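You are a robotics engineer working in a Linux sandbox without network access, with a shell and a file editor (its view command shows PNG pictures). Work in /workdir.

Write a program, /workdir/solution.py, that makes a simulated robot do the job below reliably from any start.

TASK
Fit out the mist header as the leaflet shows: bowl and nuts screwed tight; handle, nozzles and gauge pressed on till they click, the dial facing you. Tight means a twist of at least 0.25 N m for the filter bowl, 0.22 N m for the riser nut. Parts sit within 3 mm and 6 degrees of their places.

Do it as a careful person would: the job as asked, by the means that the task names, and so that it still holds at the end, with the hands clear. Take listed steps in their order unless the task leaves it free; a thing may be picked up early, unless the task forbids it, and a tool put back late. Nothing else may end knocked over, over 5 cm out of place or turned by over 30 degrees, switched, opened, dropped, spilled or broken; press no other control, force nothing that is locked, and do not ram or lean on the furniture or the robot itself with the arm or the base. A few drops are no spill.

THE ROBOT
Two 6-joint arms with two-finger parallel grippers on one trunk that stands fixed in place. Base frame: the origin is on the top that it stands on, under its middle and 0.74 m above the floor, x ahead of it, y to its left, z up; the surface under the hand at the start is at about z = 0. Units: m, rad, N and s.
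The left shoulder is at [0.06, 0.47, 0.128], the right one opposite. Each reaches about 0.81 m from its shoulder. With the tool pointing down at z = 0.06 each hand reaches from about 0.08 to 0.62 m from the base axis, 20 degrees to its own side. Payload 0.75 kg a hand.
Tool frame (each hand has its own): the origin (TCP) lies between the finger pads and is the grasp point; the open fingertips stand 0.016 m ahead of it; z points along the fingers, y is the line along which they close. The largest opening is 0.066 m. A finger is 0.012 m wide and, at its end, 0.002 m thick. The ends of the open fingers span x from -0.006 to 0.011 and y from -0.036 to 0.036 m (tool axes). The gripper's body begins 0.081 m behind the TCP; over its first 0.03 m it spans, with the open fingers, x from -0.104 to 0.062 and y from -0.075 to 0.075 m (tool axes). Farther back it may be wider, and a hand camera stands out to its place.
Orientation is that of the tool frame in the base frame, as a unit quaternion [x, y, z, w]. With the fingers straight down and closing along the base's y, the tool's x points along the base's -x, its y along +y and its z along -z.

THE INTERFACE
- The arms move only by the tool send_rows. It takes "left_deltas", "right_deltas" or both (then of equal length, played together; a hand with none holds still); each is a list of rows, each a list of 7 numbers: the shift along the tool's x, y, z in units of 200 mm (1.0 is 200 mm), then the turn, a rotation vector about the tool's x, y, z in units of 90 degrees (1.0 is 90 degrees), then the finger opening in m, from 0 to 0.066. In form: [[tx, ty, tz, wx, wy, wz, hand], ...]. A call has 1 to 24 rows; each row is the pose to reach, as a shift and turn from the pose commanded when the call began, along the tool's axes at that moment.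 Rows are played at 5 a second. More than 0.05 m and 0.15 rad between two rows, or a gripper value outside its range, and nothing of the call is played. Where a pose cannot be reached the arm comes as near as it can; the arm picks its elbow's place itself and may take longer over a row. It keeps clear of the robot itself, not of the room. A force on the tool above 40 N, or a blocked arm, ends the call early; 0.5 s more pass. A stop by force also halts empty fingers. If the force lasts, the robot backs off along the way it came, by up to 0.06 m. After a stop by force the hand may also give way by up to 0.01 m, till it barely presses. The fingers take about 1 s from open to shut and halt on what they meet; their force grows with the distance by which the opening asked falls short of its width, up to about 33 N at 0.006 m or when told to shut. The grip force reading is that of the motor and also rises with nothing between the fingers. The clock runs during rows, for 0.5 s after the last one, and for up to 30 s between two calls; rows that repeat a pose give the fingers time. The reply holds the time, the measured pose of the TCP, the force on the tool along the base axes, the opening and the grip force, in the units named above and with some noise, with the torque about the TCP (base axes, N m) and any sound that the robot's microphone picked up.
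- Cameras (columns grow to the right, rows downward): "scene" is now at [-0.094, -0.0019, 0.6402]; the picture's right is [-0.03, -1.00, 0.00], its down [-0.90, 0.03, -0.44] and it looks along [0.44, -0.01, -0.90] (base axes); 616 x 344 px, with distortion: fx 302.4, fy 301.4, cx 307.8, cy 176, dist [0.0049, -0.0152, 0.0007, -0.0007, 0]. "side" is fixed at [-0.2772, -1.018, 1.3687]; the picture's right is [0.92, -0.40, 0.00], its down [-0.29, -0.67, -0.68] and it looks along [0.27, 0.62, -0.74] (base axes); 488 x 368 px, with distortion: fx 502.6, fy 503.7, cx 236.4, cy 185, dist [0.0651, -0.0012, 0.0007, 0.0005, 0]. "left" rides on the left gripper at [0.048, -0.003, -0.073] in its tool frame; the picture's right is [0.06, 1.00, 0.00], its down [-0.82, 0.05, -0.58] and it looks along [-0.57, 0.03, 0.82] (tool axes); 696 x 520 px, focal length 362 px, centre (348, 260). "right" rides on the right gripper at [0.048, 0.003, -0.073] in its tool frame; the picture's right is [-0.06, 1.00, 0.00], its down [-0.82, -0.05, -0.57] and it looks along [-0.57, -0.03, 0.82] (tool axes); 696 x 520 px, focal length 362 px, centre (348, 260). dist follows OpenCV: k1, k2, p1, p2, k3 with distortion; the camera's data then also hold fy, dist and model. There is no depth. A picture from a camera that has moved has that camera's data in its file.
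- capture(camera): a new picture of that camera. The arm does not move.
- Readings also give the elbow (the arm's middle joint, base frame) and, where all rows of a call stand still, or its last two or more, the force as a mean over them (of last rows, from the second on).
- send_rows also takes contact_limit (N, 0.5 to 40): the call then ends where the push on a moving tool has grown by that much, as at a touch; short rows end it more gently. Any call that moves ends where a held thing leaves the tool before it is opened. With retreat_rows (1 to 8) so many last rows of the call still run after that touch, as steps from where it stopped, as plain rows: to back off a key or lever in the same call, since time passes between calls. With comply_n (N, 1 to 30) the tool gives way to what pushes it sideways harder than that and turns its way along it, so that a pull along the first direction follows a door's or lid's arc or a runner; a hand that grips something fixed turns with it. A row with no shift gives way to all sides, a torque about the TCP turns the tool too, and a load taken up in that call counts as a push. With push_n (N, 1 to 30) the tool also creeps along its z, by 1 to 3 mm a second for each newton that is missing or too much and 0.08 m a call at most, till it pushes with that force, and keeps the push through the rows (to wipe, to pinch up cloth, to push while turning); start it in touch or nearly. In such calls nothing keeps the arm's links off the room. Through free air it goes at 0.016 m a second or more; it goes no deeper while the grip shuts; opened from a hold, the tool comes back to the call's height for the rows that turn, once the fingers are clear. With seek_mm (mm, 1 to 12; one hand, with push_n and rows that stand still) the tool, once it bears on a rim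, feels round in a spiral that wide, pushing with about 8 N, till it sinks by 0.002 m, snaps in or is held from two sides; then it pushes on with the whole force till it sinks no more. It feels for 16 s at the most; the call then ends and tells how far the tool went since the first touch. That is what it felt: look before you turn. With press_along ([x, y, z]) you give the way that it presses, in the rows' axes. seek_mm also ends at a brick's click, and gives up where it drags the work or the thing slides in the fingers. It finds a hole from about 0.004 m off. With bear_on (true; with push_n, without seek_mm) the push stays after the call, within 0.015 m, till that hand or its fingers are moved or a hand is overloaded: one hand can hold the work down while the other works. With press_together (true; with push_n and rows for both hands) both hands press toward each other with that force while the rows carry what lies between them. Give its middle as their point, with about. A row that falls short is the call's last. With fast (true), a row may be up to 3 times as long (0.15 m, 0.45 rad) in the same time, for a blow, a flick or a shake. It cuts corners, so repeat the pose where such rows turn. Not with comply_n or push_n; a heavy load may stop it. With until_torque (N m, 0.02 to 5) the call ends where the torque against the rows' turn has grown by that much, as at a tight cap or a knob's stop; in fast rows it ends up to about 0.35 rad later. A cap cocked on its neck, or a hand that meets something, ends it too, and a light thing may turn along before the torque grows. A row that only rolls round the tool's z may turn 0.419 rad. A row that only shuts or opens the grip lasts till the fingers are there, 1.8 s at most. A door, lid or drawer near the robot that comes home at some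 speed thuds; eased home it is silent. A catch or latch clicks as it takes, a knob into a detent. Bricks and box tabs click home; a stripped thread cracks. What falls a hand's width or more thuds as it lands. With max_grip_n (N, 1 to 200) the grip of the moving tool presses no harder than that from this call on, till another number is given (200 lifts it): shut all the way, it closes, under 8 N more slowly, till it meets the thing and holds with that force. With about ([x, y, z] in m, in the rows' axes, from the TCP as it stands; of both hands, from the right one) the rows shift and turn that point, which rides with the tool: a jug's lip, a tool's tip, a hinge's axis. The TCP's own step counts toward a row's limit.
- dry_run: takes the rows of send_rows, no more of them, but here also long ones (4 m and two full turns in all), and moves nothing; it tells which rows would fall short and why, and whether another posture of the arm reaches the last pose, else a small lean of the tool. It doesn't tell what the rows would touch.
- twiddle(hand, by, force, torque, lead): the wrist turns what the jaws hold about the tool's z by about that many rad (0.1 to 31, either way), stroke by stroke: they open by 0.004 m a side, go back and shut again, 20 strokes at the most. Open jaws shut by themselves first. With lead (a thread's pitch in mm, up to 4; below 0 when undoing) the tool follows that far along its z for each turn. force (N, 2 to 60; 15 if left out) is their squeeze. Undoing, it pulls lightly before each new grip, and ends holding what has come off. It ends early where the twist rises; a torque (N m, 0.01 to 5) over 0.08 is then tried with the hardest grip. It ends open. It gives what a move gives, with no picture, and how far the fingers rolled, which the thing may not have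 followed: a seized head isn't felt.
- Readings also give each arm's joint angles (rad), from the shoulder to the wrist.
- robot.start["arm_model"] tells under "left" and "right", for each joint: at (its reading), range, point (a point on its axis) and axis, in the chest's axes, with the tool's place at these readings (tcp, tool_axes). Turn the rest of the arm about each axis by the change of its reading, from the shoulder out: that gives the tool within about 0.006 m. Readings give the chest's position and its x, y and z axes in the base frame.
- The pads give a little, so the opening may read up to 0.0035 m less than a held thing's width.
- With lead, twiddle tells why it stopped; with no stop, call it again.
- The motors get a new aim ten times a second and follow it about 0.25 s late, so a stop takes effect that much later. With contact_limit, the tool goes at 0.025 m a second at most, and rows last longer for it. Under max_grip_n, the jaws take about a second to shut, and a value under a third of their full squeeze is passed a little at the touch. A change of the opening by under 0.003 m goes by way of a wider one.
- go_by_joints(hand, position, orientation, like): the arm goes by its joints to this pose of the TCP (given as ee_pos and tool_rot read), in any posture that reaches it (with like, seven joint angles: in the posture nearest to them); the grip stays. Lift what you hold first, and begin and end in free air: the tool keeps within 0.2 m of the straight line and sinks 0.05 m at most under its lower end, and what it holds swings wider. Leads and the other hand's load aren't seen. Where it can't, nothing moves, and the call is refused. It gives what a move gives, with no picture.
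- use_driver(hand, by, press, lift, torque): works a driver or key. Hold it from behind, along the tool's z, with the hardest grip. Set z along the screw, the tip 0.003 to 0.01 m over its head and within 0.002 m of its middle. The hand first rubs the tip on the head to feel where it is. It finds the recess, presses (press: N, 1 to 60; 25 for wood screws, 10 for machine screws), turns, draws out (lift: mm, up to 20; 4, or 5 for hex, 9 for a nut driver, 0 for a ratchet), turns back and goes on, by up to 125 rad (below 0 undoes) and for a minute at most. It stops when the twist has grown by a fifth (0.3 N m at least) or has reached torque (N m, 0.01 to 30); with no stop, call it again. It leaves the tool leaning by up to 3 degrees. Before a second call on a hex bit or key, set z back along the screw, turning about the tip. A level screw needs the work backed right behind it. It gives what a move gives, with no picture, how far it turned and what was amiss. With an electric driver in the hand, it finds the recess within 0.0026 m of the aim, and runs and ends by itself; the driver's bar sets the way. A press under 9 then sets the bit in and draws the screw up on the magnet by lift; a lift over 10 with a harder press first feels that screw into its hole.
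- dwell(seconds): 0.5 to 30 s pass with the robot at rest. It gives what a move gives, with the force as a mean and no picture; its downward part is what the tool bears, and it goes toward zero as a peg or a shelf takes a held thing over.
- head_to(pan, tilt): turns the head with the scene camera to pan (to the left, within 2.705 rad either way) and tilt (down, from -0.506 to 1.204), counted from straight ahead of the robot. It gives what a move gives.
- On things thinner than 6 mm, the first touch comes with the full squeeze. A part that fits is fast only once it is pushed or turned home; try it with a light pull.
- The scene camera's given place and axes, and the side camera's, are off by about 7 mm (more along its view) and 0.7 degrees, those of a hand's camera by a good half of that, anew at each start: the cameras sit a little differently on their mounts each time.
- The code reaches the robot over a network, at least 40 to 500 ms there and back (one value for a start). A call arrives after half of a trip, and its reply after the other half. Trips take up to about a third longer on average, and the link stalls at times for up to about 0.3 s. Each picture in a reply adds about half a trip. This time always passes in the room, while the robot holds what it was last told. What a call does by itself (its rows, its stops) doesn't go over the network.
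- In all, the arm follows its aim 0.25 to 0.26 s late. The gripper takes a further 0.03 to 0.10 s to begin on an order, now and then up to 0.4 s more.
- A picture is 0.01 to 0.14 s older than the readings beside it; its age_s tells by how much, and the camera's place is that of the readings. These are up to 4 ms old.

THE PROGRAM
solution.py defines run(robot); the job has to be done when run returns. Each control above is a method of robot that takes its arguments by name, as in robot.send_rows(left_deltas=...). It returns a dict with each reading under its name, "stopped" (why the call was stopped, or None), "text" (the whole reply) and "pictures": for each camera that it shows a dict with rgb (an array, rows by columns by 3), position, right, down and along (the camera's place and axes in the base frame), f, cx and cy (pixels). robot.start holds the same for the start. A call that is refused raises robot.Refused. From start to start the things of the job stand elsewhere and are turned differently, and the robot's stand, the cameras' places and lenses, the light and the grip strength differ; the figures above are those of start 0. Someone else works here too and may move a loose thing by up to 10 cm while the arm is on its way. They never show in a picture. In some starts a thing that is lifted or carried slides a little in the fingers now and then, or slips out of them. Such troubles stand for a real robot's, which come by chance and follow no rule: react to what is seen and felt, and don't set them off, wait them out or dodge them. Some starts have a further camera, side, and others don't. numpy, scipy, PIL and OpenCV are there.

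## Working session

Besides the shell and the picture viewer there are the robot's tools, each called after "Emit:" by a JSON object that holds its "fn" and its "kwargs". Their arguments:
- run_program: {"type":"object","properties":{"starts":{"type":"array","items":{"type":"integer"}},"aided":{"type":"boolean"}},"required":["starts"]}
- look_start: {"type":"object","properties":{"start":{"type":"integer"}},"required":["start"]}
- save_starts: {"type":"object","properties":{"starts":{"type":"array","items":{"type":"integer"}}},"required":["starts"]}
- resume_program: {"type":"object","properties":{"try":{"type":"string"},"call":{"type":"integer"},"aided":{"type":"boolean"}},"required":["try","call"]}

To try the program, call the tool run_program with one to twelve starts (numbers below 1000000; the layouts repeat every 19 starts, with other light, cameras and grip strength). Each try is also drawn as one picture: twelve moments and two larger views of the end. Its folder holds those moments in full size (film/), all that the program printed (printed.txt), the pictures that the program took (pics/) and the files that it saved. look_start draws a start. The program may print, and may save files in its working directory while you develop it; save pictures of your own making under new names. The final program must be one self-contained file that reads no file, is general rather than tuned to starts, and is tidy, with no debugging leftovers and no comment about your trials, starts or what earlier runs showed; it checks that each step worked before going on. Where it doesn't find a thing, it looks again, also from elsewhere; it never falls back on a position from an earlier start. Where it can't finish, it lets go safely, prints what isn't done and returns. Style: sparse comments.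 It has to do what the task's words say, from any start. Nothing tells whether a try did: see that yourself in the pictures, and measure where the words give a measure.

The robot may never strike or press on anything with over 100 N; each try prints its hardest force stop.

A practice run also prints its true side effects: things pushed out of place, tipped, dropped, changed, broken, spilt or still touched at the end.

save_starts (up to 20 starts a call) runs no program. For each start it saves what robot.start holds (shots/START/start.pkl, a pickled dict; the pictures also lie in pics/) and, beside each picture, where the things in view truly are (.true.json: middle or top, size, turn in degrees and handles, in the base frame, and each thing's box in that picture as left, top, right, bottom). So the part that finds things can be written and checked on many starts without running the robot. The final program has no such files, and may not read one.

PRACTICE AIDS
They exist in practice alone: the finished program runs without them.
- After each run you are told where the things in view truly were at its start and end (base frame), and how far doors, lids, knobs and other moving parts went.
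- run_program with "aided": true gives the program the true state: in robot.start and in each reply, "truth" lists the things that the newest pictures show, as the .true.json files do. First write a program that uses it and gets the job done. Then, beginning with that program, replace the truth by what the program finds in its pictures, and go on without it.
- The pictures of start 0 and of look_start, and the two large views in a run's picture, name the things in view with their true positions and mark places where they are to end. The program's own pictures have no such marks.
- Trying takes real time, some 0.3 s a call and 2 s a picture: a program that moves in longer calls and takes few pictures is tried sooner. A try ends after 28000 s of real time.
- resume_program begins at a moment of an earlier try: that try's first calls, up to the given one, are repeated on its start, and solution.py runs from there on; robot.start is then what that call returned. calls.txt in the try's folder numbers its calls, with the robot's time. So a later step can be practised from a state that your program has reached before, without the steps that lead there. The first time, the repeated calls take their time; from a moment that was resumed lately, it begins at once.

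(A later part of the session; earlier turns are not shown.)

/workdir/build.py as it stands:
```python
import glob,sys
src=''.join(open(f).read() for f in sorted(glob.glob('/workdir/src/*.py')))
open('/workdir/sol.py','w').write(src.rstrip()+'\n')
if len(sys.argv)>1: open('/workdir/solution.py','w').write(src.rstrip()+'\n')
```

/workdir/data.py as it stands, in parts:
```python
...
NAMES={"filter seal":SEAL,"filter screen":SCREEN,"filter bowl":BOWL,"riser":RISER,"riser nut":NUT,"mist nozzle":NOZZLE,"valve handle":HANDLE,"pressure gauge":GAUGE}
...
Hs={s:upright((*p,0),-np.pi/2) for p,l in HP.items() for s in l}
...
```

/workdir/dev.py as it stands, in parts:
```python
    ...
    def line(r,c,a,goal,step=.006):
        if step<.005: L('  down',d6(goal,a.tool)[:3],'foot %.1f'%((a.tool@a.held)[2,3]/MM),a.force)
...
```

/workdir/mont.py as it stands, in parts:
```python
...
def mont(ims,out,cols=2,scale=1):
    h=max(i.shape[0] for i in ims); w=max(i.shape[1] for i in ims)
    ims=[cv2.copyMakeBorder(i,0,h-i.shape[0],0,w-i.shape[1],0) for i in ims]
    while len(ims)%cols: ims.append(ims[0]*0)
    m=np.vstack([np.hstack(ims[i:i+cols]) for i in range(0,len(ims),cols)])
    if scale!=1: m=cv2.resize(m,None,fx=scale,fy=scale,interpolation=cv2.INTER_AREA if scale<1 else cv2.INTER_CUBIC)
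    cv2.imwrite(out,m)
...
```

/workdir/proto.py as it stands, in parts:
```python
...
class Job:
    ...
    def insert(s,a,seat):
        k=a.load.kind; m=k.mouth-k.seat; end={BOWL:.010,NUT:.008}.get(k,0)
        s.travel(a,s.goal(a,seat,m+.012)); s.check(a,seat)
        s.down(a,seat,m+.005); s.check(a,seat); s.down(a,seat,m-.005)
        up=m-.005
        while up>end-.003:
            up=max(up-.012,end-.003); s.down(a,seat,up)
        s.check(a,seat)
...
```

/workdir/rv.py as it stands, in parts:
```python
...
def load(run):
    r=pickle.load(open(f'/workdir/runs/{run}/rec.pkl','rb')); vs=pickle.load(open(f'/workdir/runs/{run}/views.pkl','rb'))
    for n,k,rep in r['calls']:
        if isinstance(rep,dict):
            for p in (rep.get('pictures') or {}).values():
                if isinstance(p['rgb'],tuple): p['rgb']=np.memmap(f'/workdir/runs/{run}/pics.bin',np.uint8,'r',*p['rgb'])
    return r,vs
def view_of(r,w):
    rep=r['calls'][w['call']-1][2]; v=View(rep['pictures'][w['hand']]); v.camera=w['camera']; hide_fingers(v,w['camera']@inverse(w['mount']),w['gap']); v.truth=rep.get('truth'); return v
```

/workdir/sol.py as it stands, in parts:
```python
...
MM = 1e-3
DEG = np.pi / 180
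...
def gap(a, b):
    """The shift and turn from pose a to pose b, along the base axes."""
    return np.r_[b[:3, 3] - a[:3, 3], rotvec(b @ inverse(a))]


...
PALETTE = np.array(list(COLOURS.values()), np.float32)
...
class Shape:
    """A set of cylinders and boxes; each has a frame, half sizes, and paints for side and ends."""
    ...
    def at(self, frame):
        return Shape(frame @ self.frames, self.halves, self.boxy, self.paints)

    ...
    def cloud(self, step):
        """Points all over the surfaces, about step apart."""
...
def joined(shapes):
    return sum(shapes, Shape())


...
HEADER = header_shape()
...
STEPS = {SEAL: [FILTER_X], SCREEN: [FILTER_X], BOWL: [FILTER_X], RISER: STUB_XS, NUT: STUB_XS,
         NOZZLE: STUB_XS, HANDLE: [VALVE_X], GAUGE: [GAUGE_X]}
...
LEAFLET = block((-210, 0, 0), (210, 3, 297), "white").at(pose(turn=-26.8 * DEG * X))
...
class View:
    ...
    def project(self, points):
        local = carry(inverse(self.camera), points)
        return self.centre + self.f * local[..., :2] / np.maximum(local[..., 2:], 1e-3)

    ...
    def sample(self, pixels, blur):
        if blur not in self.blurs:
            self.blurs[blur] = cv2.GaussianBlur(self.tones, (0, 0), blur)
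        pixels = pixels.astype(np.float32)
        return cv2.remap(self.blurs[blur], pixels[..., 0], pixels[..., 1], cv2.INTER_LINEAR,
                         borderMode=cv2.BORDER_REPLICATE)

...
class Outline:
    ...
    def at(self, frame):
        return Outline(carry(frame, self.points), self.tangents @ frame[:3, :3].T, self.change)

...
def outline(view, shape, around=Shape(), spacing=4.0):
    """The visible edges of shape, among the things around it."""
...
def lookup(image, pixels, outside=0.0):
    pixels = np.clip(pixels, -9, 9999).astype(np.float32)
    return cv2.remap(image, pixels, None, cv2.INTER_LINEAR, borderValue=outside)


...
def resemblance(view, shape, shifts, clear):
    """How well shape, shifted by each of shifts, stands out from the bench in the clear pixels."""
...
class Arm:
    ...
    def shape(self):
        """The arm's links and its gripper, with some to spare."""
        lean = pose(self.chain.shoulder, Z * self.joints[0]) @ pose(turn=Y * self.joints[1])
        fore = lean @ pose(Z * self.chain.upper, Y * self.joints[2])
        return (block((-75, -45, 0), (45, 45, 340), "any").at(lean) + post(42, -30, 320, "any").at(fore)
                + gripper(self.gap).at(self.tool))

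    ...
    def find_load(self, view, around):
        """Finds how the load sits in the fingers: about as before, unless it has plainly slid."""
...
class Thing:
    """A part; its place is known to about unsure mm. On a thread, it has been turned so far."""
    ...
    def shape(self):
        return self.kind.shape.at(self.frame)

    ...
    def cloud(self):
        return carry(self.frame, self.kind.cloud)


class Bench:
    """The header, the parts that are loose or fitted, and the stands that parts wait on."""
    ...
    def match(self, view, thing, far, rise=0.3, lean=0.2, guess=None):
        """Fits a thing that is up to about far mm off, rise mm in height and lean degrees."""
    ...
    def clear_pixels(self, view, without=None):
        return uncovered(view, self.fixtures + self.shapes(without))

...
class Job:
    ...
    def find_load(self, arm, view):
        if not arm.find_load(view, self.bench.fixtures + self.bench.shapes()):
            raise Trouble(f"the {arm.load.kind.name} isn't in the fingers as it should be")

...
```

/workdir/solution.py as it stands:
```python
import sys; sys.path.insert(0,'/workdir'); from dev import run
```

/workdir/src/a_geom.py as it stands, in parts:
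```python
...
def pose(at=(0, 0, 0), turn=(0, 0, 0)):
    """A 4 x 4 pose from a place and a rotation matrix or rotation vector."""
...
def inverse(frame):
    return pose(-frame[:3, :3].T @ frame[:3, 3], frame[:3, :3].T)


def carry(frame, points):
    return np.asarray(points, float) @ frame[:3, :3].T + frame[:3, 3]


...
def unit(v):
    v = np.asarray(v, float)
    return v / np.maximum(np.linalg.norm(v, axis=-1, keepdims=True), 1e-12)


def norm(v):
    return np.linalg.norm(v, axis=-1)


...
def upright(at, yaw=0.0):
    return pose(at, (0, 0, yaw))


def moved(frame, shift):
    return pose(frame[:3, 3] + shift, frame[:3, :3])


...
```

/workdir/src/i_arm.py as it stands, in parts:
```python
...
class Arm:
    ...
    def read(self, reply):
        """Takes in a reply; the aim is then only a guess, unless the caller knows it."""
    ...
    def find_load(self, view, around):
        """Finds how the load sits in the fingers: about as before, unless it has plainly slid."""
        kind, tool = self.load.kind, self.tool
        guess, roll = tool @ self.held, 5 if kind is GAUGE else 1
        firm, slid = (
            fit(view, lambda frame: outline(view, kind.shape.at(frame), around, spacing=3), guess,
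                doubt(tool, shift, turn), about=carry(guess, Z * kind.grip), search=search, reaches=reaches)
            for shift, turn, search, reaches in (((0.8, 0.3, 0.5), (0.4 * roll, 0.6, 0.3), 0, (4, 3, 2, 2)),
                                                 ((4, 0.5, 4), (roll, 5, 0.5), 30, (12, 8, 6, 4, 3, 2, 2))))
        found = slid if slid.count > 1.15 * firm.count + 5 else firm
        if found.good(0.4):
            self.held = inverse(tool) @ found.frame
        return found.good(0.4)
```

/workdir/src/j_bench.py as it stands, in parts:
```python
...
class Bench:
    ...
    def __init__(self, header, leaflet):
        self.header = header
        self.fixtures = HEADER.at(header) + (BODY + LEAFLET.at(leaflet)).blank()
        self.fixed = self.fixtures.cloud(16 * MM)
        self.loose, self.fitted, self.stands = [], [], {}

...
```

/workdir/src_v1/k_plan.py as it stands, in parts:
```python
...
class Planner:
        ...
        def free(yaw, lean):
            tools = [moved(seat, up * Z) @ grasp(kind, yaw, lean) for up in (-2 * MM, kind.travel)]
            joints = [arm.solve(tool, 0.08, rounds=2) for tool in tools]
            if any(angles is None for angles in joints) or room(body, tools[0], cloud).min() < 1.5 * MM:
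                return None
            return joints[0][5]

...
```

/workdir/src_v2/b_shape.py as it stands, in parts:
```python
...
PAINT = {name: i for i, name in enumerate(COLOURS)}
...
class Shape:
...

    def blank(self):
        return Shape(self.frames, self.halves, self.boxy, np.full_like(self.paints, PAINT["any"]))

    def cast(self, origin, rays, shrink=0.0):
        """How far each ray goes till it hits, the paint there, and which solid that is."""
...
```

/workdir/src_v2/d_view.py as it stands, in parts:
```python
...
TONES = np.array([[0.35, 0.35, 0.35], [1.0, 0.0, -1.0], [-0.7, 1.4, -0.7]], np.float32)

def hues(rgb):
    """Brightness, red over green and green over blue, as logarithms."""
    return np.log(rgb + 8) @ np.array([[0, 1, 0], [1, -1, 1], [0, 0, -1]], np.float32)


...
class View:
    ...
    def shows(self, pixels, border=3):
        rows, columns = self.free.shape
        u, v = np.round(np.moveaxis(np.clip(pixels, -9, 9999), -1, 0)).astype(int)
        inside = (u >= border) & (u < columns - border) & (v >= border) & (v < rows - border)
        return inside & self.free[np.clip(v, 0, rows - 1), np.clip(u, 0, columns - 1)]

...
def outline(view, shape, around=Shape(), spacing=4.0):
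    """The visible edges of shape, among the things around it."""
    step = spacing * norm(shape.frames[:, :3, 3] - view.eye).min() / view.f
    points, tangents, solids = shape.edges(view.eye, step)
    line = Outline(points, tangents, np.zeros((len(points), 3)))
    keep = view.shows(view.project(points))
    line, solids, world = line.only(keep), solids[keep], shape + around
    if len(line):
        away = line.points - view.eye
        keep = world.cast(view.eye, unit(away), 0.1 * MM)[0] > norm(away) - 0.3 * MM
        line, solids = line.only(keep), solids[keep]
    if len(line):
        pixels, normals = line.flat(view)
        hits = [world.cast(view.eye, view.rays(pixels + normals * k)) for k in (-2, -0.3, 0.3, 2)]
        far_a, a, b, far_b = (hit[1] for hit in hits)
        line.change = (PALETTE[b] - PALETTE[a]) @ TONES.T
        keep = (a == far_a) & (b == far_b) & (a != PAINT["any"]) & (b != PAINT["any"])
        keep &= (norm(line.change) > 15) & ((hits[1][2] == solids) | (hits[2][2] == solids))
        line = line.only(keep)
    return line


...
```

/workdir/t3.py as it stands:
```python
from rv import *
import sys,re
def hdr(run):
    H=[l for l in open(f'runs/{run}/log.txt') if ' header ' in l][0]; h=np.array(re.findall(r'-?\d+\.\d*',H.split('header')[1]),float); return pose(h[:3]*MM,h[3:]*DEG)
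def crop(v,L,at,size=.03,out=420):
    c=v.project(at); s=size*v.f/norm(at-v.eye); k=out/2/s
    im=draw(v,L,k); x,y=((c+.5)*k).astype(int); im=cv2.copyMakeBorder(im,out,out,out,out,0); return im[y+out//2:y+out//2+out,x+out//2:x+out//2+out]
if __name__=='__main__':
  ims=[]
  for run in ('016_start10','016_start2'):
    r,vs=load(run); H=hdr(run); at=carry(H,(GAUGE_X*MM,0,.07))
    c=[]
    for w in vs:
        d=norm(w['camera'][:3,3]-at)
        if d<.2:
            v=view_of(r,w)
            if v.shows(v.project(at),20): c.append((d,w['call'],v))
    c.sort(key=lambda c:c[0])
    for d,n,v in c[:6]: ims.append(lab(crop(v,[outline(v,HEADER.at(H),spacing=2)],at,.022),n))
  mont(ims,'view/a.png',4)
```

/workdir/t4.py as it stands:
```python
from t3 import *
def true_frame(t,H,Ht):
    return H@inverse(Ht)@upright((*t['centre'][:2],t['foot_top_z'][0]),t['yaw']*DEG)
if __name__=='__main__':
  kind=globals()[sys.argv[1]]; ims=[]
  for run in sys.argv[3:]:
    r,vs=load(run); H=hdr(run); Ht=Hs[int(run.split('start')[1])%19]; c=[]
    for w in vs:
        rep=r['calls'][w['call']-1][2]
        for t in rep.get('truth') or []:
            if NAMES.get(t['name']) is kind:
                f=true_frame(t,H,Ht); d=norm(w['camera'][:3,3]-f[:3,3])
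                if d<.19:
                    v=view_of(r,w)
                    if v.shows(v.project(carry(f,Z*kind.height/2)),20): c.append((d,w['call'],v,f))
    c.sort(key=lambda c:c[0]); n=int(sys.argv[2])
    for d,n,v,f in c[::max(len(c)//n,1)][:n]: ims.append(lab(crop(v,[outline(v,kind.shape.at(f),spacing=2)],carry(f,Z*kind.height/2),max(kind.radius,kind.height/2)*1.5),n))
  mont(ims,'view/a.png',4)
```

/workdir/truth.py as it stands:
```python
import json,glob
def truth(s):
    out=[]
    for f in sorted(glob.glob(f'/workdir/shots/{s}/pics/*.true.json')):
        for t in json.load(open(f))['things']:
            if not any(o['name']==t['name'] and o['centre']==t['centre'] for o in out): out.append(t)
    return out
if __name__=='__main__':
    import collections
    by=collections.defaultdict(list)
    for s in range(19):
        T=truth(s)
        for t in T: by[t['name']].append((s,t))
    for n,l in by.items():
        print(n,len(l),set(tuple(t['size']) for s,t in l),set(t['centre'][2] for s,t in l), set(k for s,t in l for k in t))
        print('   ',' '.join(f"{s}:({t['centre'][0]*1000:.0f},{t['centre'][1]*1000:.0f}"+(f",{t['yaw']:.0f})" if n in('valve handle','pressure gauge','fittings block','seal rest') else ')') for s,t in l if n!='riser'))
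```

```bash
cd /workdir && cat > t13.py <<'E'
"""score statistics of check: true things and empty spots"""
from t4 import *
import random
rows=[]
for run in sys.argv[2:]:
    r,vs=load(run); H=hdr(run); Ht=Hs[int(run.split('start')[1])%19]; random.seed(1)
    B=Bench(H,H@pose((0,.2,0)))
    for w in random.sample(vs,min(len(vs),25)):
        tr=r['calls'][w['call']-1][2].get('truth') or []
        if w['load']: continue
        T=[Thing(NAMES[t['name']],true_frame(t,H,Ht)) for t in tr if t['name'] in NAMES and t['tilt']<3]
        B.loose=T; v=view_of(r,w)
        for t in list(T):
            d=norm(t.frame[:3,3]-v.eye)
            if d>.3 or t.frame[2,3]>.03: continue
            for neg in (0,1):
                f0=t.frame
                if neg: B.loose=T; u=Thing(t.kind,moved(f0,np.r_[np.random.randn(2)*.05,0]))
                else: u=t
                if neg and (min(norm(u.frame[:2,3]-o.frame[:2,3])/(o.kind.radius+u.kind.radius) for o in T)<1 or abs(carry(inverse(H),u.frame[:3,3])[1])<.05): continue
                clear=B.clear_pixels(v,u); px=v.project(u.cloud[None])
                if lookup(v.free.astype(np.float32),px).mean()<.5: continue
                x=B.match(v,u,8,guess=moved(u.frame,np.r_[np.random.randn(2)*.002,0]))
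                rows.append((run,w['call'],t.kind.name,neg,d,x.share,x.count,resemblance(v,t.kind.shape.at(x.frame),np.zeros((1,3)),clear)[0],lookup(clear,px).mean(),norm(x.frame[:2,3]-f0[:2,3])))
pickle.dump(rows,open(sys.argv[1],'wb'))
E
(python3 t13.py s1.pkl 019_start{58,60,62,64,65} 018_start{40,43,44} & python3 t13.py s2.pkl 019_start{66,68,70,71,73} 018_start{47,50,52}; wait); cat > t14.py <<'E'
from data import *
R=pickle.load(open('s1.pkl','rb'))+pickle.load(open('s2.pkl','rb'))
for k in STEPS:
    for neg in (0,1):
        a=np.array([r[4:] for r in R if r[2]==k.name and r[3]==neg and r[8]>=.8]); q=(0,2,10,50) if not neg else (50,90,98,100)
        print(k.name,'neg' if neg else 'pos',len(a),'share',np.percentile(a[:,1],q),'like',np.percentile(a[:,3],q),'prod',np.percentile(a[:,1]*a[:,3],q))
E
python3 t14.py
```

```text
seal pos 18 share [0.76 0.76 0.79 0.85] like [0.63 0.65 0.7  0.78] prod [0.55 0.56 0.57 0.63]
seal neg 5 share [0.   0.05 0.06 0.06] like [-0.  0.  0.  0.] prod [0. 0. 0. 0.]
screen pos 19 share [0.63 0.65 0.68 0.74] like [0.5  0.55 0.65 0.77] prod [0.32 0.36 0.45 0.58]
screen neg 6 share [0.01 0.1  0.1  0.11] like [-0. -0.  0.  0.] prod [-0.  0.  0.  0.]
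bowl pos 19 share [0.36 0.36 0.36 0.45] like [0.52 0.54 0.62 0.76] prod [0.19 0.21 0.25 0.32]
bowl neg 1 share [0.05 0.05 0.05 0.05] like [-0.03 -0.03 -0.03 -0.03] prod [-0. -0. -0. -0.]
riser pos 45 share [0.94 0.96 0.97 0.99] like [0.71 0.72 0.74 0.82] prod [0.7  0.7  0.73 0.82]
riser neg 25 share [0.07 0.14 0.18 0.18] like [-0.    0.01  0.03  0.03] prod [-0.  0.  0.  0.]
nut pos 45 share [0.23 0.23 0.25 0.53] like [0.72 0.74 0.77 0.83] prod [0.19 0.2  0.22 0.45]
nut neg 21 share [0.06 0.11 0.17 0.18] like [-0.    0.01  0.22  0.35] prod [0.   0.   0.04 0.06]
nozzle pos 52 share [0.45 0.46 0.64 0.86] like [0.6  0.65 0.68 0.75] prod [0.31 0.36 0.44 0.65]
nozzle neg 31 share [0.   0.12 1.   1.  ] like [-0.  0.  0.  0.] prod [0. 0. 0. 0.]
handle pos 26 share [0.51 0.51 0.54 0.78] like [0.69 0.69 0.7  0.78] prod [0.36 0.36 0.39 0.65]
handle neg 5 share [0.   0.09 0.14 0.15] like [-0.  0.  0.  0.] prod [0. 0. 0. 0.]
gauge pos 29 share [0.55 0.59 0.67 0.75] like [0.56 0.58 0.63 0.77] prod [0.41 0.41 0.44 0.58]
gauge neg 2 share [0.1  0.14 0.15 0.15] like [-0.    0.    0.    0.01] prod [0. 0. 0. 0.]
```

```bash
cd /workdir && cat > t12.py <<'E'
"""held part: firm fit (magenta) and slid fit (cyan)"""
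from t4 import *
import sol
KS={k.name:k for k in STEPS}; ims=[]; fits=[]; f0=sol.fit
def fit(*a,**k): r=f0(*a,**k); fits.append(r); return r
sol.fit=fit
class A(Arm):
    def __init__(s): pass
    tool=None
def around(r,w,H,Ht,f):
    tr=r['calls'][w['call']-1][2].get('truth') or []
    T=[(NAMES[u['name']],true_frame(u,H,Ht)) for u in tr if u['name'] in NAMES]
    return HEADER.at(H)+joined(k.shape.at(g) for k,g in T if not(k.name==w['load'] and norm(g[:3,3]-f[:3,3])<.02))
if __name__=='__main__':
  for x in sys.argv[1:]:
    run,n=x.split(':'); r,vs=load(run); w=[w for w in vs if w['call']==int(n)][0]; v=view_of(r,w); kind=KS[w['load']]; H=hdr(run); Ht=Hs[int(run.split('start')[1])%19]
    a=A(); a.load=Thing(kind,None); a.held=w['held']; a.tool=w['camera']@inverse(w['mount']); f=a.tool@a.held; ar=around(r,w,H,Ht,f); a.find_load(v,ar)
    ims.append(lab(crop(v,[outline(v,kind.shape.at(x.frame),ar,spacing=3) for x in fits[-2:]],carry(f,Z*kind.height*.6),max(kind.radius,kind.height/2)*1.5,460),x[4:]+' '+' '.join('%.2f/%d'%(x.share,x.count) for x in fits[-2:])))
  mont(ims,'view/a.png',3)
E
python3 t12.py 019_start73:399 019_start71:722 019_start68:538 019_start73:48 019_start68:1003 019_start70:379; grep -h -E "^\[(399|403) .* load" runs/019_start73/log.txt | cut -c1-150;  grep -h -E "^\[(722|727) .* load" runs/019_start71/log.txt | cut -c1-150
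```

```text
[399 771] load True 0.60/109 0.64/147 [ -0.3   0.   -1.6   0.2 -12.5   0. ] gap 34.3 TRUE [ 506. -246.] z31 tilt0 yaw-97.0 is [ 512.  -246.3   31.6]
[403 780] load True 0.69/137 0.71/139 [ 0.3  0.3 -0.1 -0.2  0.2 -0. ] gap 34.3 TRUE [389. -72.] z165 tilt13 yaw174.0 is [396.5 -72.1 173. ]
[722 1224] load True 0.50/35 0.96/127 [-0.8 -0.3 -5.9  1.2 -9.4  0.1] gap 17.7 TRUE [ 381. -114.] z30 tilt0 yaw157.0 is [ 374.1 -123.3   34.7]
[727 1243] load True 0.23/29 1.00/68 [ 1.6  0.3  3.9 -0.9  8.3 -0.1] gap 17.7 TRUE [439. -49.] z167 tilt9 yaw-98.0 is [434.3 -56.7 170.1]
```

View /workdir/view/a.png

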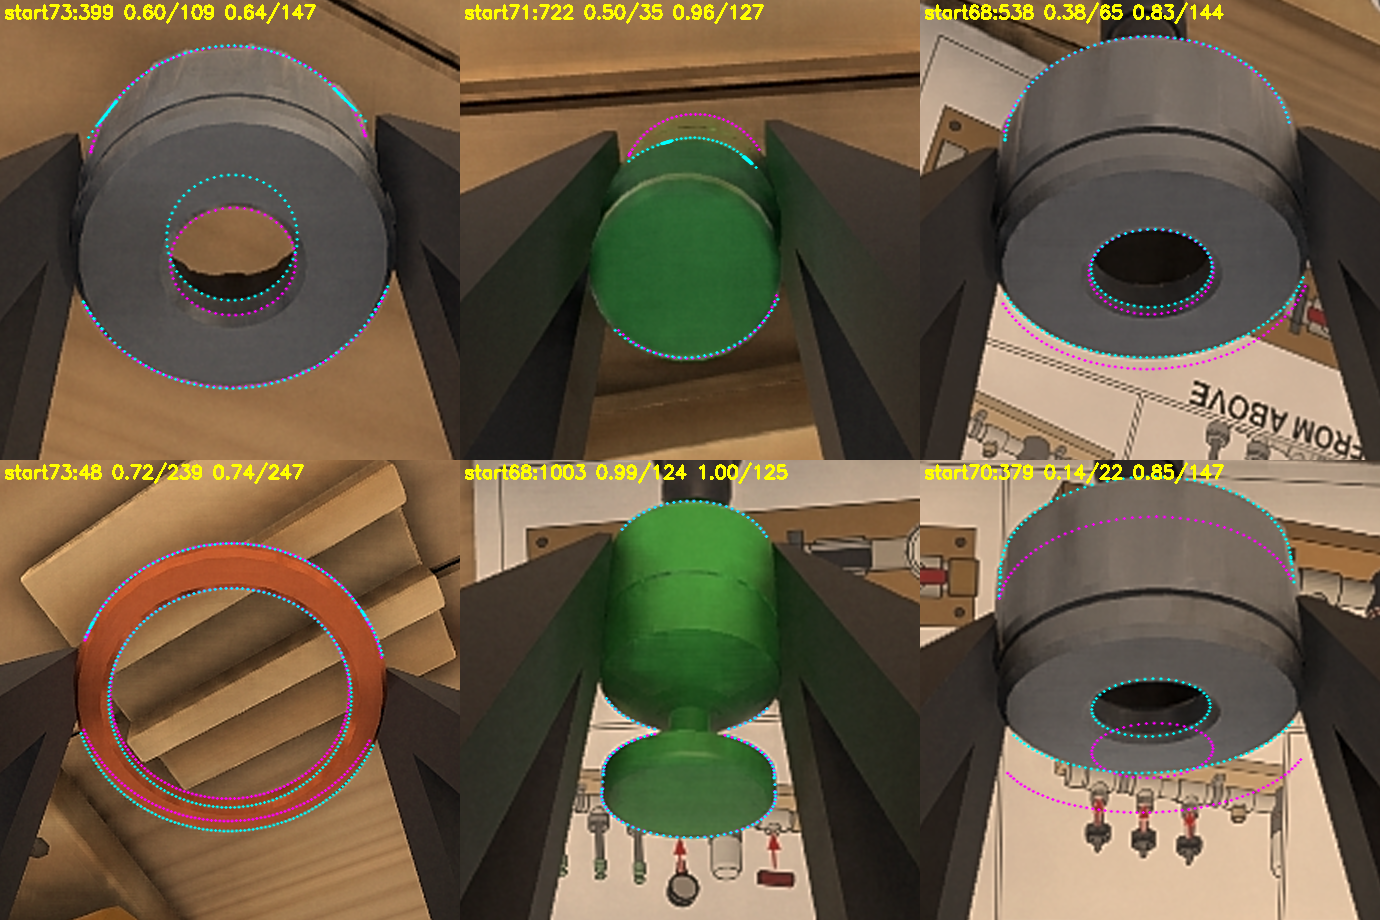

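```bash
cd /workdir && cat > t15.py <<'E'
"""replay of held-part fits against the truth"""
from t12 import *
out=[]
for run in sys.argv[2:]:
    r,vs=load(run); H=hdr(run); Ht=Hs[int(run.split('start')[1])%19]; a=A(); prev=None
    lf=[t for c in [r['start']]+[c[2] for c in r['calls'] if isinstance(c[2],dict)] for t in c.get('truth') or [] if t['name']=='leaflet']
    L=LEAFLET.at(H@inverse(Ht)@upright((*lf[0]['centre'][:2],0),lf[0]['yaw']*DEG)@pose((0,-.067,0))) if lf else Shape()
    for w in vs:
        if not w['load']: prev=None; continue
        kind=KS[w['load']]; first=prev is None; prev=w
        if first: a.load=Thing(kind,None); a.held=w['held']
        v=view_of(r,w); a.tool=w['camera']@inverse(w['mount']); before=a.held; f=a.tool@a.held
        ok=a.find_load(v,around(r,w,H,Ht,f)+L); f=a.tool@a.held
        T=[u for u in v.truth or [] if NAMES.get(u['name']) is kind]; c=carry(Ht@inverse(H)@f,Z*{'gauge':.0405,'riser':.0475,'bowl':.0425,'screen':.039,'seal':.0025,'nut':.01,'nozzle':.016,'handle':.01}[kind.name])
        if not T: continue
        t=min(T,key=lambda u:norm(c-u['centre'])); near=abs(carry(inverse(H),f[:3,3])[1])<.01
        out.append(dict(run=run,call=w['call'],kind=kind.name,first=first,ok=ok,fits=[(x.share,x.count) for x in fits[-2:]],jump=gap(before,a.held)/np.r_[[MM]*3,[DEG]*3],tilt=np.arccos(min(f[2,2],1))/DEG,true=t['tilt'],err=(c-t['centre'])/MM,near=near))
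pickle.dump(out,open(sys.argv[1],'wb'))
E
cat > t16.py <<'E'
from data import *
R=pickle.load(open('h1.pkl','rb'))+pickle.load(open('h2.pkl','rb'))
for k in STEPS:
    a=[r for r in R if r['kind']==k.name]; n=[r for r in a if r['near']]; e=np.array([r['err'] for r in n]); t=np.array([r['tilt']-r['true'] for r in a])
    print('%-7s'%k.name,len(a),'fail',sum(not r['ok'] for r in a),'share',np.percentile([max(r['fits'])[0] for r in a],(0,10,50)),'xy rms %.2f max %.1f'%(np.sqrt((e[:,:2]**2).sum(1).mean()),norm(e[:,:2]).max()),'z %.1f+-%.1f'%(e[:,2].mean(),e[:,2].std()),'tilt rms %.1f max %.1f'%(np.sqrt((t**2).mean()),abs(t).max()))
for r in R:
    if abs(r['jump']).max()>1.8 or not r['ok'] or abs(r['tilt']-r['true'])>2.6 or r['near'] and norm(r['err'][:2])>2.2: print(r['run'][4:],r['call'],r['kind'],'*'*r['first'],r['ok'],' '.join('%.2f/%d'%x for x in r['fits']),r['jump'].round(1),'tilt %.1f true %d'%(r['tilt'],r['true']),r['err'].round(1) if r['near'] else '')
E
cat > held.sh <<'E'
python3 build.py; python3 t15.py h1.pkl 019_start{58,60,62,64,65,66,68} & python3 t15.py h2.pkl 019_start{70,71,73} 018_start{43,44,50,52}; wait; python3 t16.py
E
time bash held.sh
```

```text
seal    28 fail 0 share [0.6  0.69 0.74] xy rms 0.63 max 1.1 z -0.3+-0.7 tilt rms 0.7 max 2.6
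screen  27 fail 0 share [0.69 0.71 0.8 ] xy rms 0.42 max 0.7 z 0.4+-0.4 tilt rms 0.3 max 0.6
bowl    24 fail 0 share [0.65 0.7  0.73] xy rms 0.82 max 1.1 z -0.0+-0.4 tilt rms 0.6 max 1.7
riser   72 fail 0 share [0.79 0.87 0.91] xy rms 0.55 max 1.1 z 0.4+-0.6 tilt rms 0.4 max 0.9
nut     51 fail 0 share [0.57 0.6  0.69] xy rms 0.67 max 1.7 z 0.9+-0.8 tilt rms 3.0 max 12.5
nozzle  33 fail 0 share [0.8  0.84 0.98] xy rms 0.74 max 1.2 z 0.3+-0.6 tilt rms 1.7 max 9.5
handle  27 fail 0 share [0.8  0.83 0.89] xy rms 0.83 max 1.3 z 0.8+-0.7 tilt rms 0.4 max 0.8
gauge   42 fail 0 share [0.56 0.6  0.82] xy rms 1.00 max 1.8 z 0.7+-0.6 tilt rms 2.1 max 5.4
start68 538 nut  True 0.40/68 0.83/143 [ 0.8  0.1  2.1 -0.3  3.1  0. ] tilt 2.9 true 3 [ 0.1 -0.1  1.1]
start70 379 nut  True 0.18/30 0.82/140 [ 2.6 -0.1  4.7  0.1  0.4 -0. ] tilt 0.5 true 1 [ 0.1 -0.   0.1]
start71 722 nozzle * True 0.50/35 0.96/127 [-0.8 -0.3 -5.9  1.2 -9.4  0.1] tilt 9.5 true 0 
start71 727 nozzle  True 0.23/29 1.00/68 [ 1.6  0.3  3.9 -0.9  8.3 -0.1] tilt 8.3 true 9 [ 0.4 -0.2  0.9]
start73 48 seal * True 0.72/239 0.74/247 [-3.   0.   1.9 -0.   2.1  0. ] tilt 2.0 true 1 
start73 399 nut * True 0.60/109 0.64/147 [ -0.3   0.   -1.6   0.2 -12.5   0. ] tilt 12.5 true 0 
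start73 403 nut  True 0.68/136 0.70/136 [ 0.3  0.3 -0.1 -0.2  0.3 -0. ] tilt 0.6 true 13 [0.2 0.5 3. ]
start73 405 nut  True 0.65/123 0.72/143 [ 0.   0.1  0.1 -0.3  0.3 -0. ] tilt 0.6 true 12 [ 0.6 -0.1  3.9]
start73 859 gauge * True 0.83/236 0.84/237 [ 0.4  1.7  0.3 -1.9  0.2  0.1] tilt 2.0 true 2 
start44 47 handle * True 0.46/99 0.82/177 [ 2.9  0.  -0.5 -0.3  0.3 -0.2] tilt 0.3 true 0 
start50 47 handle * True 0.56/120 0.91/202 [ 2.5 -0.1 -0.1 -0.1  0.6 -0.2] tilt 0.6 true 0 
start50 82 gauge  True 0.06/17 0.92/257 [-3.8  1.9 -5.8 -1.9 -3.3  0.4] tilt 3.2 true 2 [0.1 1.2 0.5]
start50 111 gauge  True 0.60/178 0.64/195 [-0.6 -0.5  1.1  0.5 -0.7 -0.1] tilt 1.9 true 5 [ 0.1 -1.2  2.2]
start50 113 gauge  True 0.58/175 0.64/194 [ 0.2  0.   0.5 -0.   0.4  0. ] tilt 1.7 true 5 [ 0.2 -1.6  0.2]
start50 131 gauge  True 0.53/161 0.61/186 [ 0.  -0.2  0.2  0.1  0.1 -0. ] tilt 1.4 true 6 [ 0.7 -1.7  1.1]
start50 133 gauge  True 0.55/166 0.62/190 [ 0.1 -0.1  0.2  0.1  0.1 -0. ] tilt 1.2 true 6 [ 0.6 -1.4  0.9]
start50 157 gauge  True 0.66/200 0.65/196 [-0.8 -0.9  0.4  0.8 -0.5 -0.1] tilt 1.8 true 6 [ 0.4 -1.3  0.1]
start50 159 gauge  True 0.68/207 0.68/207 [ 0.1 -0.   0.   0.1  0.  -0. ] tilt 1.5 true 6 [-0.1 -0.8  0.3]
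start50 182 gauge  True 0.64/196 0.66/201 [-0.2 -0.2 -0.   0.1 -0.1 -0. ] tilt 1.6 true 6 [ 0.1 -0.8  0.3]
start50 184 gauge  True 0.68/208 0.68/205 [ 0.  -0.  -0.   0.1  0.  -0. ] tilt 1.4 true 6 [ 0.7 -1.2 -0.1]
start50 207 gauge  True 0.56/174 0.50/154 [-0.1  0.6  0.1 -0.7  0.   0.1] tilt 0.6 true 6 
real	0m43.797s
user	1m8.633s
sys	0m5.571s
```

```bash
cd /workdir && for s in 65 66 68 70 71 73; do echo $s; grep -E "MOVE nut|load .* gap 3[34]" runs/019_start$s/log.txt | sed -E 's/TRUE.*tilt([0-9]+).*/t\1/; s/from.*tilt/tilt/' | grep -B1 -A0 " load " | grep -v '^--' | cut -c1-110 | head -14; done 2>&1 | awk '/MOVE/{printf "\n%s ",$0;next} /load/{printf "| %s %s ",$5,$NF;next}{printf "\n%s",$0}'; python3 - <<'E'
import sys; sys.path.insert(0,'/workdir')
from t4 import *
ims=[]
for run in ('019_start58','019_start60','019_start62','019_start71','019_start73','019_start66'):
    r,vs=load(run); H=hdr(run); Ht=Hs[int(run.split('start')[1])%19]
    c=[]
    for w in vs:
        for t in r['calls'][w['call']-1][2].get('truth') or []:
            if t['name']=='seal rest':
                f=true_frame(t,H,Ht); c.append((norm(w['camera'][:3,3]-f[:3,3]),w['call'],w,f,t))
    c.sort(key=lambda c:c[0])
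    for d,n,w,f,t in c[:2]:
        v=view_of(r,w); ims.append(lab(crop(v,[],carry(f,Z*.01),.06,350),'%s %d'%(run[4:],n)))
    print(t)
mont(ims,'view/a.png',4)
E
```

```text
65
[301 588] === MOVE nut right x 120 tilt -0 yaw -165 | 0.62/111 t0 | 0.47/67 t1 | 0.50/74 t0 
66
[255 457] === MOVE nut right x 190 tilt -0 yaw 165 | 0.72/144 t0 | 0.55/88 t1 | 0.56/98 t1 
[363 669] === MOVE nut right x 120 tilt -0 yaw -120 | 0.64/126 t0 | 0.52/82 t1 | 0.56/96 t1 
68
[517 788] === MOVE nut right x 190 tilt 14 yaw 150 | 0.90/159 t0 | 0.54/53 t3 | 0.73/76 t5 | 0.76/86 t6 | 0.72/86 t6 | 0.82/76 t0 | 0.81/77 t0 
[685 1038] === MOVE nut right x 120 tilt 28 yaw 105 | 0.90/161 t0 | 0.89/54 t1 | 0.97/62 t1 
70
[255 440] === MOVE nut right x 190 tilt 7 yaw -135 | 0.84/137 t0 | 0.66/71 t0 | 0.75/83 t0 
[364 649] === MOVE nut right x 120 tilt 28 yaw -45 | 0.88/143 t1 | 0.22/13 t1 | 0.79/55 t4 
[529 920] === MOVE nut right x None tilt -0 yaw -150 | 0.64/103 t0 | 0.57/92 t0 
71
[274 469] === MOVE nut right x 190 tilt -0 yaw -105 | 0.68/136 t0 | 0.64/123 t1 | 0.66/129 t0 
[369 656] === MOVE nut right x 120 tilt -0 yaw -105 | 0.65/129 t0 | 0.51/80 t1 | 0.57/92 t1 
[479 842] === MOVE nut right x 50 tilt 14 yaw -45 | 0.86/164 t0 | 0.70/87 t0 | 0.69/86 t0 
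73
[260 507] === MOVE nut right x 190 tilt -0 yaw -120 | 0.65/121 t0 | 0.52/76 t1 | 0.60/91 t1 
[389 754] === MOVE nut right x 120 tilt -0 yaw -150 | 0.60/109 t0 | 0.69/137 t13 | 0.67/125 t12 
[584 1056] === MOVE nut left x 50 tilt 14 yaw 90 | 0.86/152 t0 | 0.78/113 t0 | 0.83/123 t1 {'name': 'seal rest', 'centre': [0.288, 0.446, 0.009], 'size': [0.08, 0.07, 0.018], 'yaw': -78.0, 'tilt': 0, 'foot_top_z': [0.0, 0.018]}
{'name': 'seal rest', 'centre': [0.312, 0.46, 0.009], 'size': [0.08, 0.07, 0.018], 'yaw': -71.0, 'tilt': 0, 'foot_top_z': [0.0, 0.018]}
{'name': 'seal rest', 'centre': [0.261, 0.233, 0.009], 'size': [0.08, 0.07, 0.018], 'yaw': -93.0, 'tilt': 0, 'foot_top_z': [0.0, 0.018]}
{'name': 'seal rest', 'centre': [0.225, 0.172, 0.009], 'size': [0.08, 0.07, 0.018], 'yaw': -99.0, 'tilt': 0, 'foot_top_z': [0.0, 0.018]}
{'name': 'seal rest', 'centre': [0.328, 0.362, 0.009], 'size': [0.08, 0.07, 0.018], 'yaw': -85.0, 'tilt': 0, 'foot_top_z': [0.0, 0.018]}
{'name': 'seal rest', 'centre': [0.282, 0.225, 0.009], 'size': [0.08, 0.07, 0.018], 'yaw': -56.0, 'tilt': 0, 'foot_top_z': [0.0, 0.018]}
```

View /workdir/view/a.png

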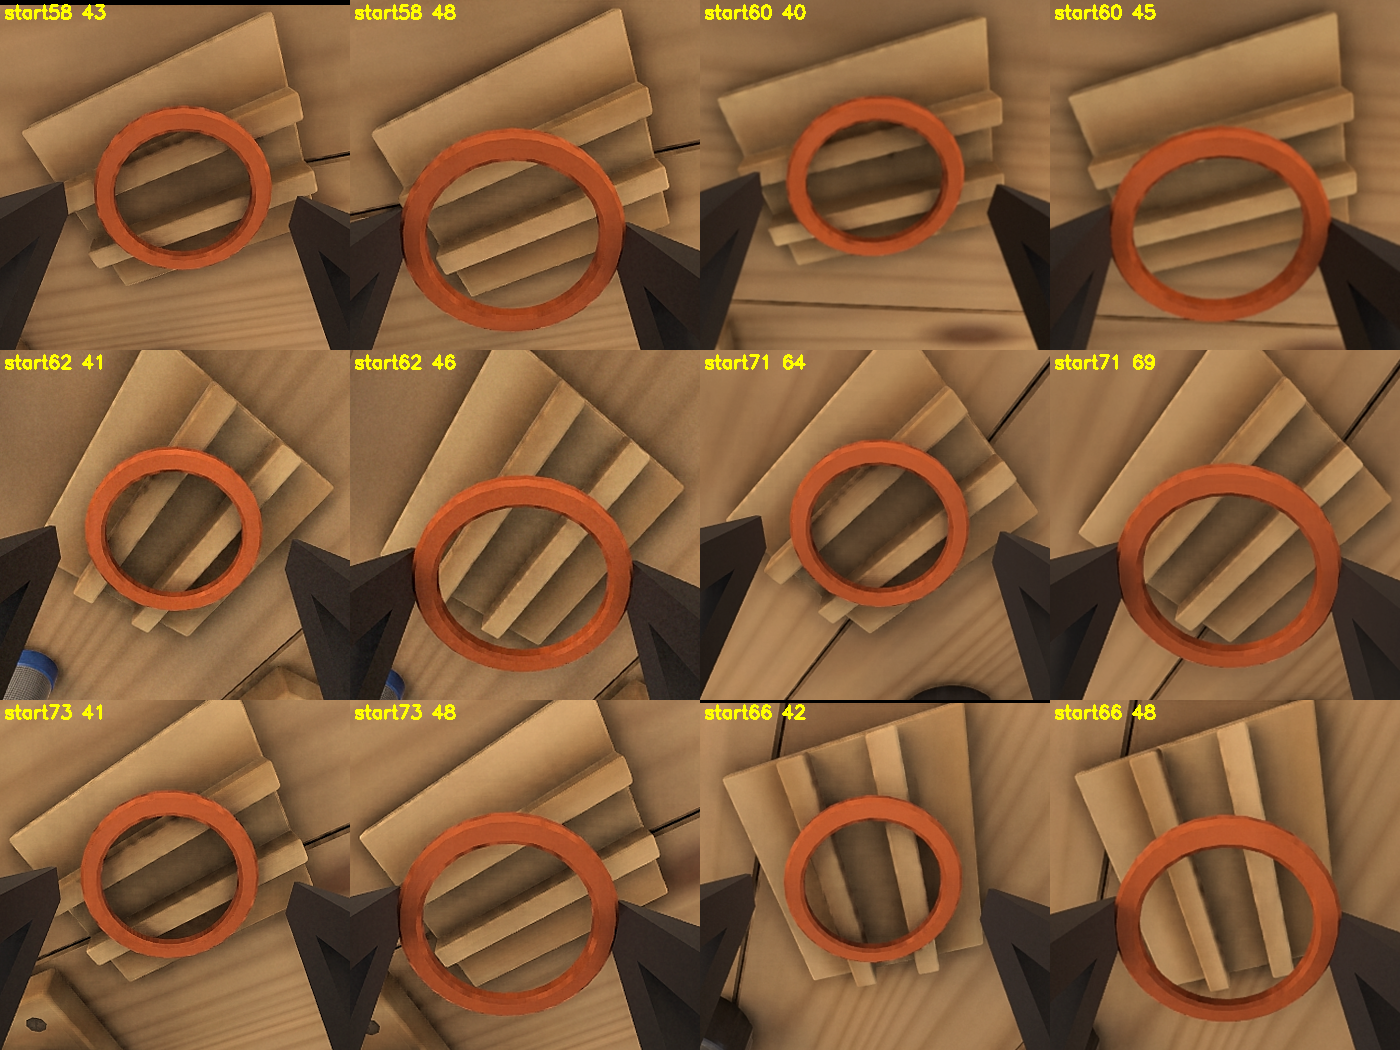

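```bash
cd /workdir && grep -B4 "TROUBLE the nozzle isn't where" runs/019_start68/log.txt runs/019_start71/log.txt | cut -d: -f2- | sed 's/^runs[^[]*//' | cut -c1-150; python3 - <<'E'
import re
def sub(p,a,b):
    s=open(p).read(); assert a in s,(p,a); open(p,'w').write(s.replace(a,b))
sub('src/d_view.py','''    keep = view.shows(view.project(points))
''','''    lengths = norm(np.cross(tangents, unit(points - view.eye)))
    keep = view.shows(view.project(points)) & (np.diff(np.floor(np.cumsum(lengths)), prepend=0) > 0)
''')
sub('src/i_arm.py','''        found = slid if slid.count > 1.15 * firm.count + 5 else firm
''','''        oddness = norm(gap(firm.frame, slid.frame) / np.repeat((4 * MM, 3 * DEG), 3)) ** 2
        found = slid if slid.count > (1.15 + 0.1 * oddness) * firm.count + 5 else firm
''')
sub('src/i_arm.py','(roll, 5, 0.5), 30','(roll, 3, 0.5), 30')
sub('src/j_bench.py','(BODY + LEAFLET.at(leaflet)).blank()','BODY + LEAFLET.at(leaflet)')
sub('src/b_shape.py','''    def blank(self):
        return Shape(self.frames, self.halves, self.boxy, np.full_like(self.paints, PAINT["any"]))

''','')
E
bash held.sh | grep -v "start50 [12]"
```

```text
[882 1317] self True 0.83/268 [-0.2 -0.1 -0.   0.1 -0.1  0. ]
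[882 1317] confirm nut 0.92/71 [ 0.1  0.1 -0.9 -0.4 -0.1  0. ] TRUE [440.  30.] z69 tilt0 yaw-56.0
[882 1317] === MOVE nozzle left x 50 from [375.1   4.5  -0. ] to False tilt -7 yaw 15
[887 1342] check nozzle False kept 0.28/19 [0. 0. 0. 0. 0. 0.] [375.1   4.5  -0. ]
[887 1342] !!! TROUBLE the nozzle isn't where it was
[895 1357] found nozzle(374,5) missing []
[895 1357] === MOVE nozzle left x 50 from [374.5   5.1  -0. ] to False tilt -7 yaw 15
[899 1377] check nozzle False kept 0.76/19 [0. 0. 0. 0. 0. 0.] [ 358.3 -116.4   -0.1]
[902 1380] check nozzle False kept 0.37/43 [0. 0. 0. 0. 0. 0.] [371.8   3.8  -0. ]
[902 1380] !!! TROUBLE the nozzle isn't where it was
[910 1396] found nozzle(375,5) missing []
[910 1396] === MOVE nozzle left x 50 from [374.6   5.   -0. ] to False tilt -7 yaw -15
[914 1417] check nozzle False kept 0.45/30 [0. 0. 0. 0. 0. 0.] [374.6   5.   -0. ]
[914 1417] found nozzle(371,7) missing []
[914 1417] !!! TROUBLE the nozzle isn't where it was
--
[638 1090] self True 0.88/426 [-0.1 -0.1  0.1  0.  -0.1 -0.1]
[638 1090] confirm nut 0.75/72 [ 0.9 -0.3  1.4 -1.2  2.7 -0. ] TRUE [440. -50.] z69 tilt0 yaw57.0
[638 1090] === MOVE nozzle right x 190 from [ 299.3 -304.1    0.1] to False tilt -0 yaw -150
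[645 1110] check nozzle False GONE 0.00/0 [0. 0. 0. 0. 0. 0.] [ 298.9 -304.2    0.1]
[645 1110] !!! TROUBLE the nozzle isn't where it was
seal    28 fail 0 share [0.6  0.69 0.74] xy rms 0.64 max 1.1 z -0.3+-0.7 tilt rms 0.7 max 2.6
screen  27 fail 0 share [0.8  0.82 0.86] xy rms 0.42 max 0.7 z 0.4+-0.4 tilt rms 0.3 max 0.6
bowl    24 fail 0 share [0.59 0.67 0.74] xy rms 0.86 max 1.2 z -0.1+-0.4 tilt rms 0.4 max 0.7
riser   72 fail 0 share [0.79 0.85 0.89] xy rms 0.56 max 1.1 z 0.4+-0.6 tilt rms 0.4 max 0.9
nut     51 fail 0 share [0.57 0.6  0.69] xy rms 0.77 max 2.1 z 0.8+-0.5 tilt rms 0.5 max 0.9
nozzle  33 fail 0 share [0.67 0.81 0.98] xy rms 0.72 max 1.2 z 0.1+-0.5 tilt rms 0.4 max 0.9
handle  27 fail 0 share [0.79 0.82 0.88] xy rms 0.88 max 1.3 z 0.8+-0.7 tilt rms 0.4 max 0.6
gauge   42 fail 0 share [0.63 0.65 0.83] xy rms 1.07 max 1.9 z 0.6+-0.7 tilt rms 2.2 max 5.4
start68 538 nut  True 0.37/56 0.83/123 [ 0.9  0.1  2.1 -0.3  3.1  0. ] tilt 2.9 true 3 [ 0.1 -0.1  1.2]
start70 379 nut  True 0.20/26 0.79/108 [ 2.7 -0.1  4.6  0.1  0.6 -0. ] tilt 0.8 true 1 [-0.1 -0.1  0.2]
start73 48 seal * True 0.59/185 0.74/234 [-3.   0.1  1.9 -0.   1.8  0. ] tilt 1.7 true 1 
start73 53 seal  True 0.70/214 0.77/240 [ 0.  -0.  -0.1  0.   0.2 -0. ] tilt 0.4 true 3 [ 0.5 -0.7 -2.2]
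start73 859 gauge * True 0.84/199 0.86/203 [ 0.4  1.7  0.3 -1.8  0.2  0.1] tilt 2.0 true 2 
start44 47 handle * True 0.56/83 0.84/125 [ 3.1 -0.1 -0.6 -0.  -0.3 -0.2] tilt 0.4 true 0 
start50 47 handle * True 0.60/87 0.89/135 [ 2.6 -0.2 -0.2  0.1  0.5 -0.2] tilt 0.6 true 0 
start50 82 gauge  True 0.04/9 0.92/230 [-3.7  2.  -5.8 -2.  -3.3  0.4] tilt 3.3 true 2 [0.1 1.2 0.5]
```

```bash
cd /workdir && python3 - <<'E'
def sub(p,a,b):
    s=open(p).read(); assert a in s,(p,a); open(p,'w').write(s.replace(a,b))
sub('src/d_view.py','''        line.change = (PALETTE[b] - PALETTE[a]) @ TONES.T
''','''        line.change = (SHADED[b] - SHADED[a]) @ TONES.T
''')
sub('src/d_view.py','''

def hues(rgb):''','''# Right beside a thing, the bench lies in its shade.
SHADED = np.vstack([0.8 * PALETTE[0], PALETTE[1:]])


def hues(rgb):''')
E
cat > loose.sh <<'E'
python3 build.py; python3 t13.py s1.pkl 019_start{58,60,62,64,65} 018_start{40,43,44} & python3 t13.py s2.pkl 019_start{66,68,70,71,73} 018_start{47,50,52}; wait; python3 t14.py
E
bash loose.sh | grep -v "^xx"; bash held.sh | grep -v "start50 [12]"
```

```text
seal pos 18 share [0.85 0.85 0.89 0.94] like [0.63 0.65 0.71 0.78] prod [0.57 0.58 0.63 0.72]
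seal neg 6 share [0.01 0.03 0.03 0.03] like [-0.    0.    0.01  0.01] prod [-0.  0.  0.  0.]
screen pos 19 share [0.72 0.74 0.8  0.88] like [0.49 0.54 0.65 0.76] prod [0.35 0.41 0.54 0.69]
screen neg 5 share [0.03 0.09 0.1  0.1 ] like [-0.  0.  0.  0.] prod [-0.  0.  0.  0.]
bowl pos 19 share [0.61 0.62 0.62 0.7 ] like [0.52 0.54 0.61 0.76] prod [0.36 0.36 0.42 0.49]
bowl neg 3 share [0.06 0.07 0.07 0.07] like [-0.01 -0.01 -0.01 -0.01] prod [-0. -0. -0. -0.]
riser pos 45 share [0.95 0.95 0.96 1.  ] like [0.68 0.7  0.74 0.82] prod [0.64 0.68 0.72 0.82]
riser neg 20 share [0.1  0.18 0.2  0.21] like [0.   0.03 0.18 0.25] prod [0.   0.   0.03 0.05]
nut pos 45 share [0.35 0.36 0.47 0.78] like [0.73 0.74 0.77 0.83] prod [0.29 0.3  0.39 0.62]
nut neg 20 share [0.01 0.08 0.14 0.17] like [-0.    0.    0.04  0.07] prod [-0.    0.    0.01  0.01]
nozzle pos 52 share [0.61 0.64 0.77 0.93] like [0.6  0.65 0.68 0.75] prod [0.45 0.46 0.58 0.71]
nozzle neg 27 share [0.   0.01 0.15 0.17] like [-0.    0.    0.    0.01] prod [0. 0. 0. 0.]
handle pos 26 share [0.46 0.48 0.51 0.84] like [0.68 0.69 0.71 0.78] prod [0.33 0.35 0.37 0.68]
handle neg 2 share [0. 0. 0. 0.] like [-0.  0.  0.  0.] prod [0. 0. 0. 0.]
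gauge pos 29 share [0.74 0.74 0.75 0.82] like [0.56 0.58 0.63 0.78] prod [0.42 0.45 0.48 0.62]
gauge neg 3 share [0.07 0.08 0.08 0.08] like [0. 0. 0. 0.] prod [0. 0. 0. 0.]
seal    28 fail 0 share [0.58 0.62 0.89] xy rms 0.62 max 1.1 z 0.1+-0.3 tilt rms 0.5 max 0.8
screen  27 fail 0 share [0.8  0.82 0.86] xy rms 0.42 max 0.7 z 0.4+-0.4 tilt rms 0.3 max 0.6
bowl    24 fail 0 share [0.63 0.7  0.76] xy rms 0.86 max 1.2 z -0.1+-0.4 tilt rms 0.4 max 0.7
riser   72 fail 0 share [0.8  0.86 0.89] xy rms 0.56 max 1.1 z 0.4+-0.6 tilt rms 0.4 max 0.9
nut     51 fail 1 share [0.35 0.51 0.7 ] xy rms 0.76 max 2.1 z 0.9+-0.5 tilt rms 0.5 max 0.9
nozzle  33 fail 0 share [0.68 0.81 0.98] xy rms 0.72 max 1.2 z 0.0+-0.5 tilt rms 0.4 max 0.9
handle  27 fail 0 share [0.52 0.73 0.84] xy rms 0.85 max 1.3 z 0.8+-0.6 tilt rms 0.5 max 1.3
gauge   42 fail 0 share [0.58 0.61 0.81] xy rms 1.24 max 2.2 z 0.7+-0.6 tilt rms 1.9 max 4.7
start65 408 nut  False 0.35/58 0.31/51 [0. 0. 0. 0. 0. 0.] tilt 0.1 true 0 [ 0.2 -0.2  1.4]
start68 538 nut  True 0.38/58 0.81/121 [ 0.9  0.1  2.1 -0.3  3.1  0. ] tilt 2.9 true 3 [ 0.1 -0.1  1.2]
start70 379 nut  True 0.20/26 0.71/99 [ 2.9 -0.1  4.4  0.2  0.8 -0. ] tilt 1.0 true 1 [-0.3 -0.1  0.4]
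start73 48 seal * True 0.27/85 0.68/214 [-3.1  0.   0.  -0.3 -1.1 -0. ] tilt 1.2 true 1 
start44 47 handle * True 0.43/65 0.82/125 [ 3.4 -0.  -1.2 -0.3  0.9 -0.3] tilt 0.8 true 0 
start50 47 handle * True 0.42/62 0.84/124 [ 2.8 -0.1 -0.6 -0.3  1.3 -0.3] tilt 1.3 true 0 
start50 78 gauge * True 0.87/234 0.87/232 [ 1.8  0.4  0.3 -0.5  1.1 -0.2] tilt 1.3 true 1 
start50 82 gauge  True 0.03/8 0.87/214 [-4.   0.5 -5.7 -0.4 -3.4  0.2] tilt 2.2 true 2 [0.2 0.7 0.4]
```

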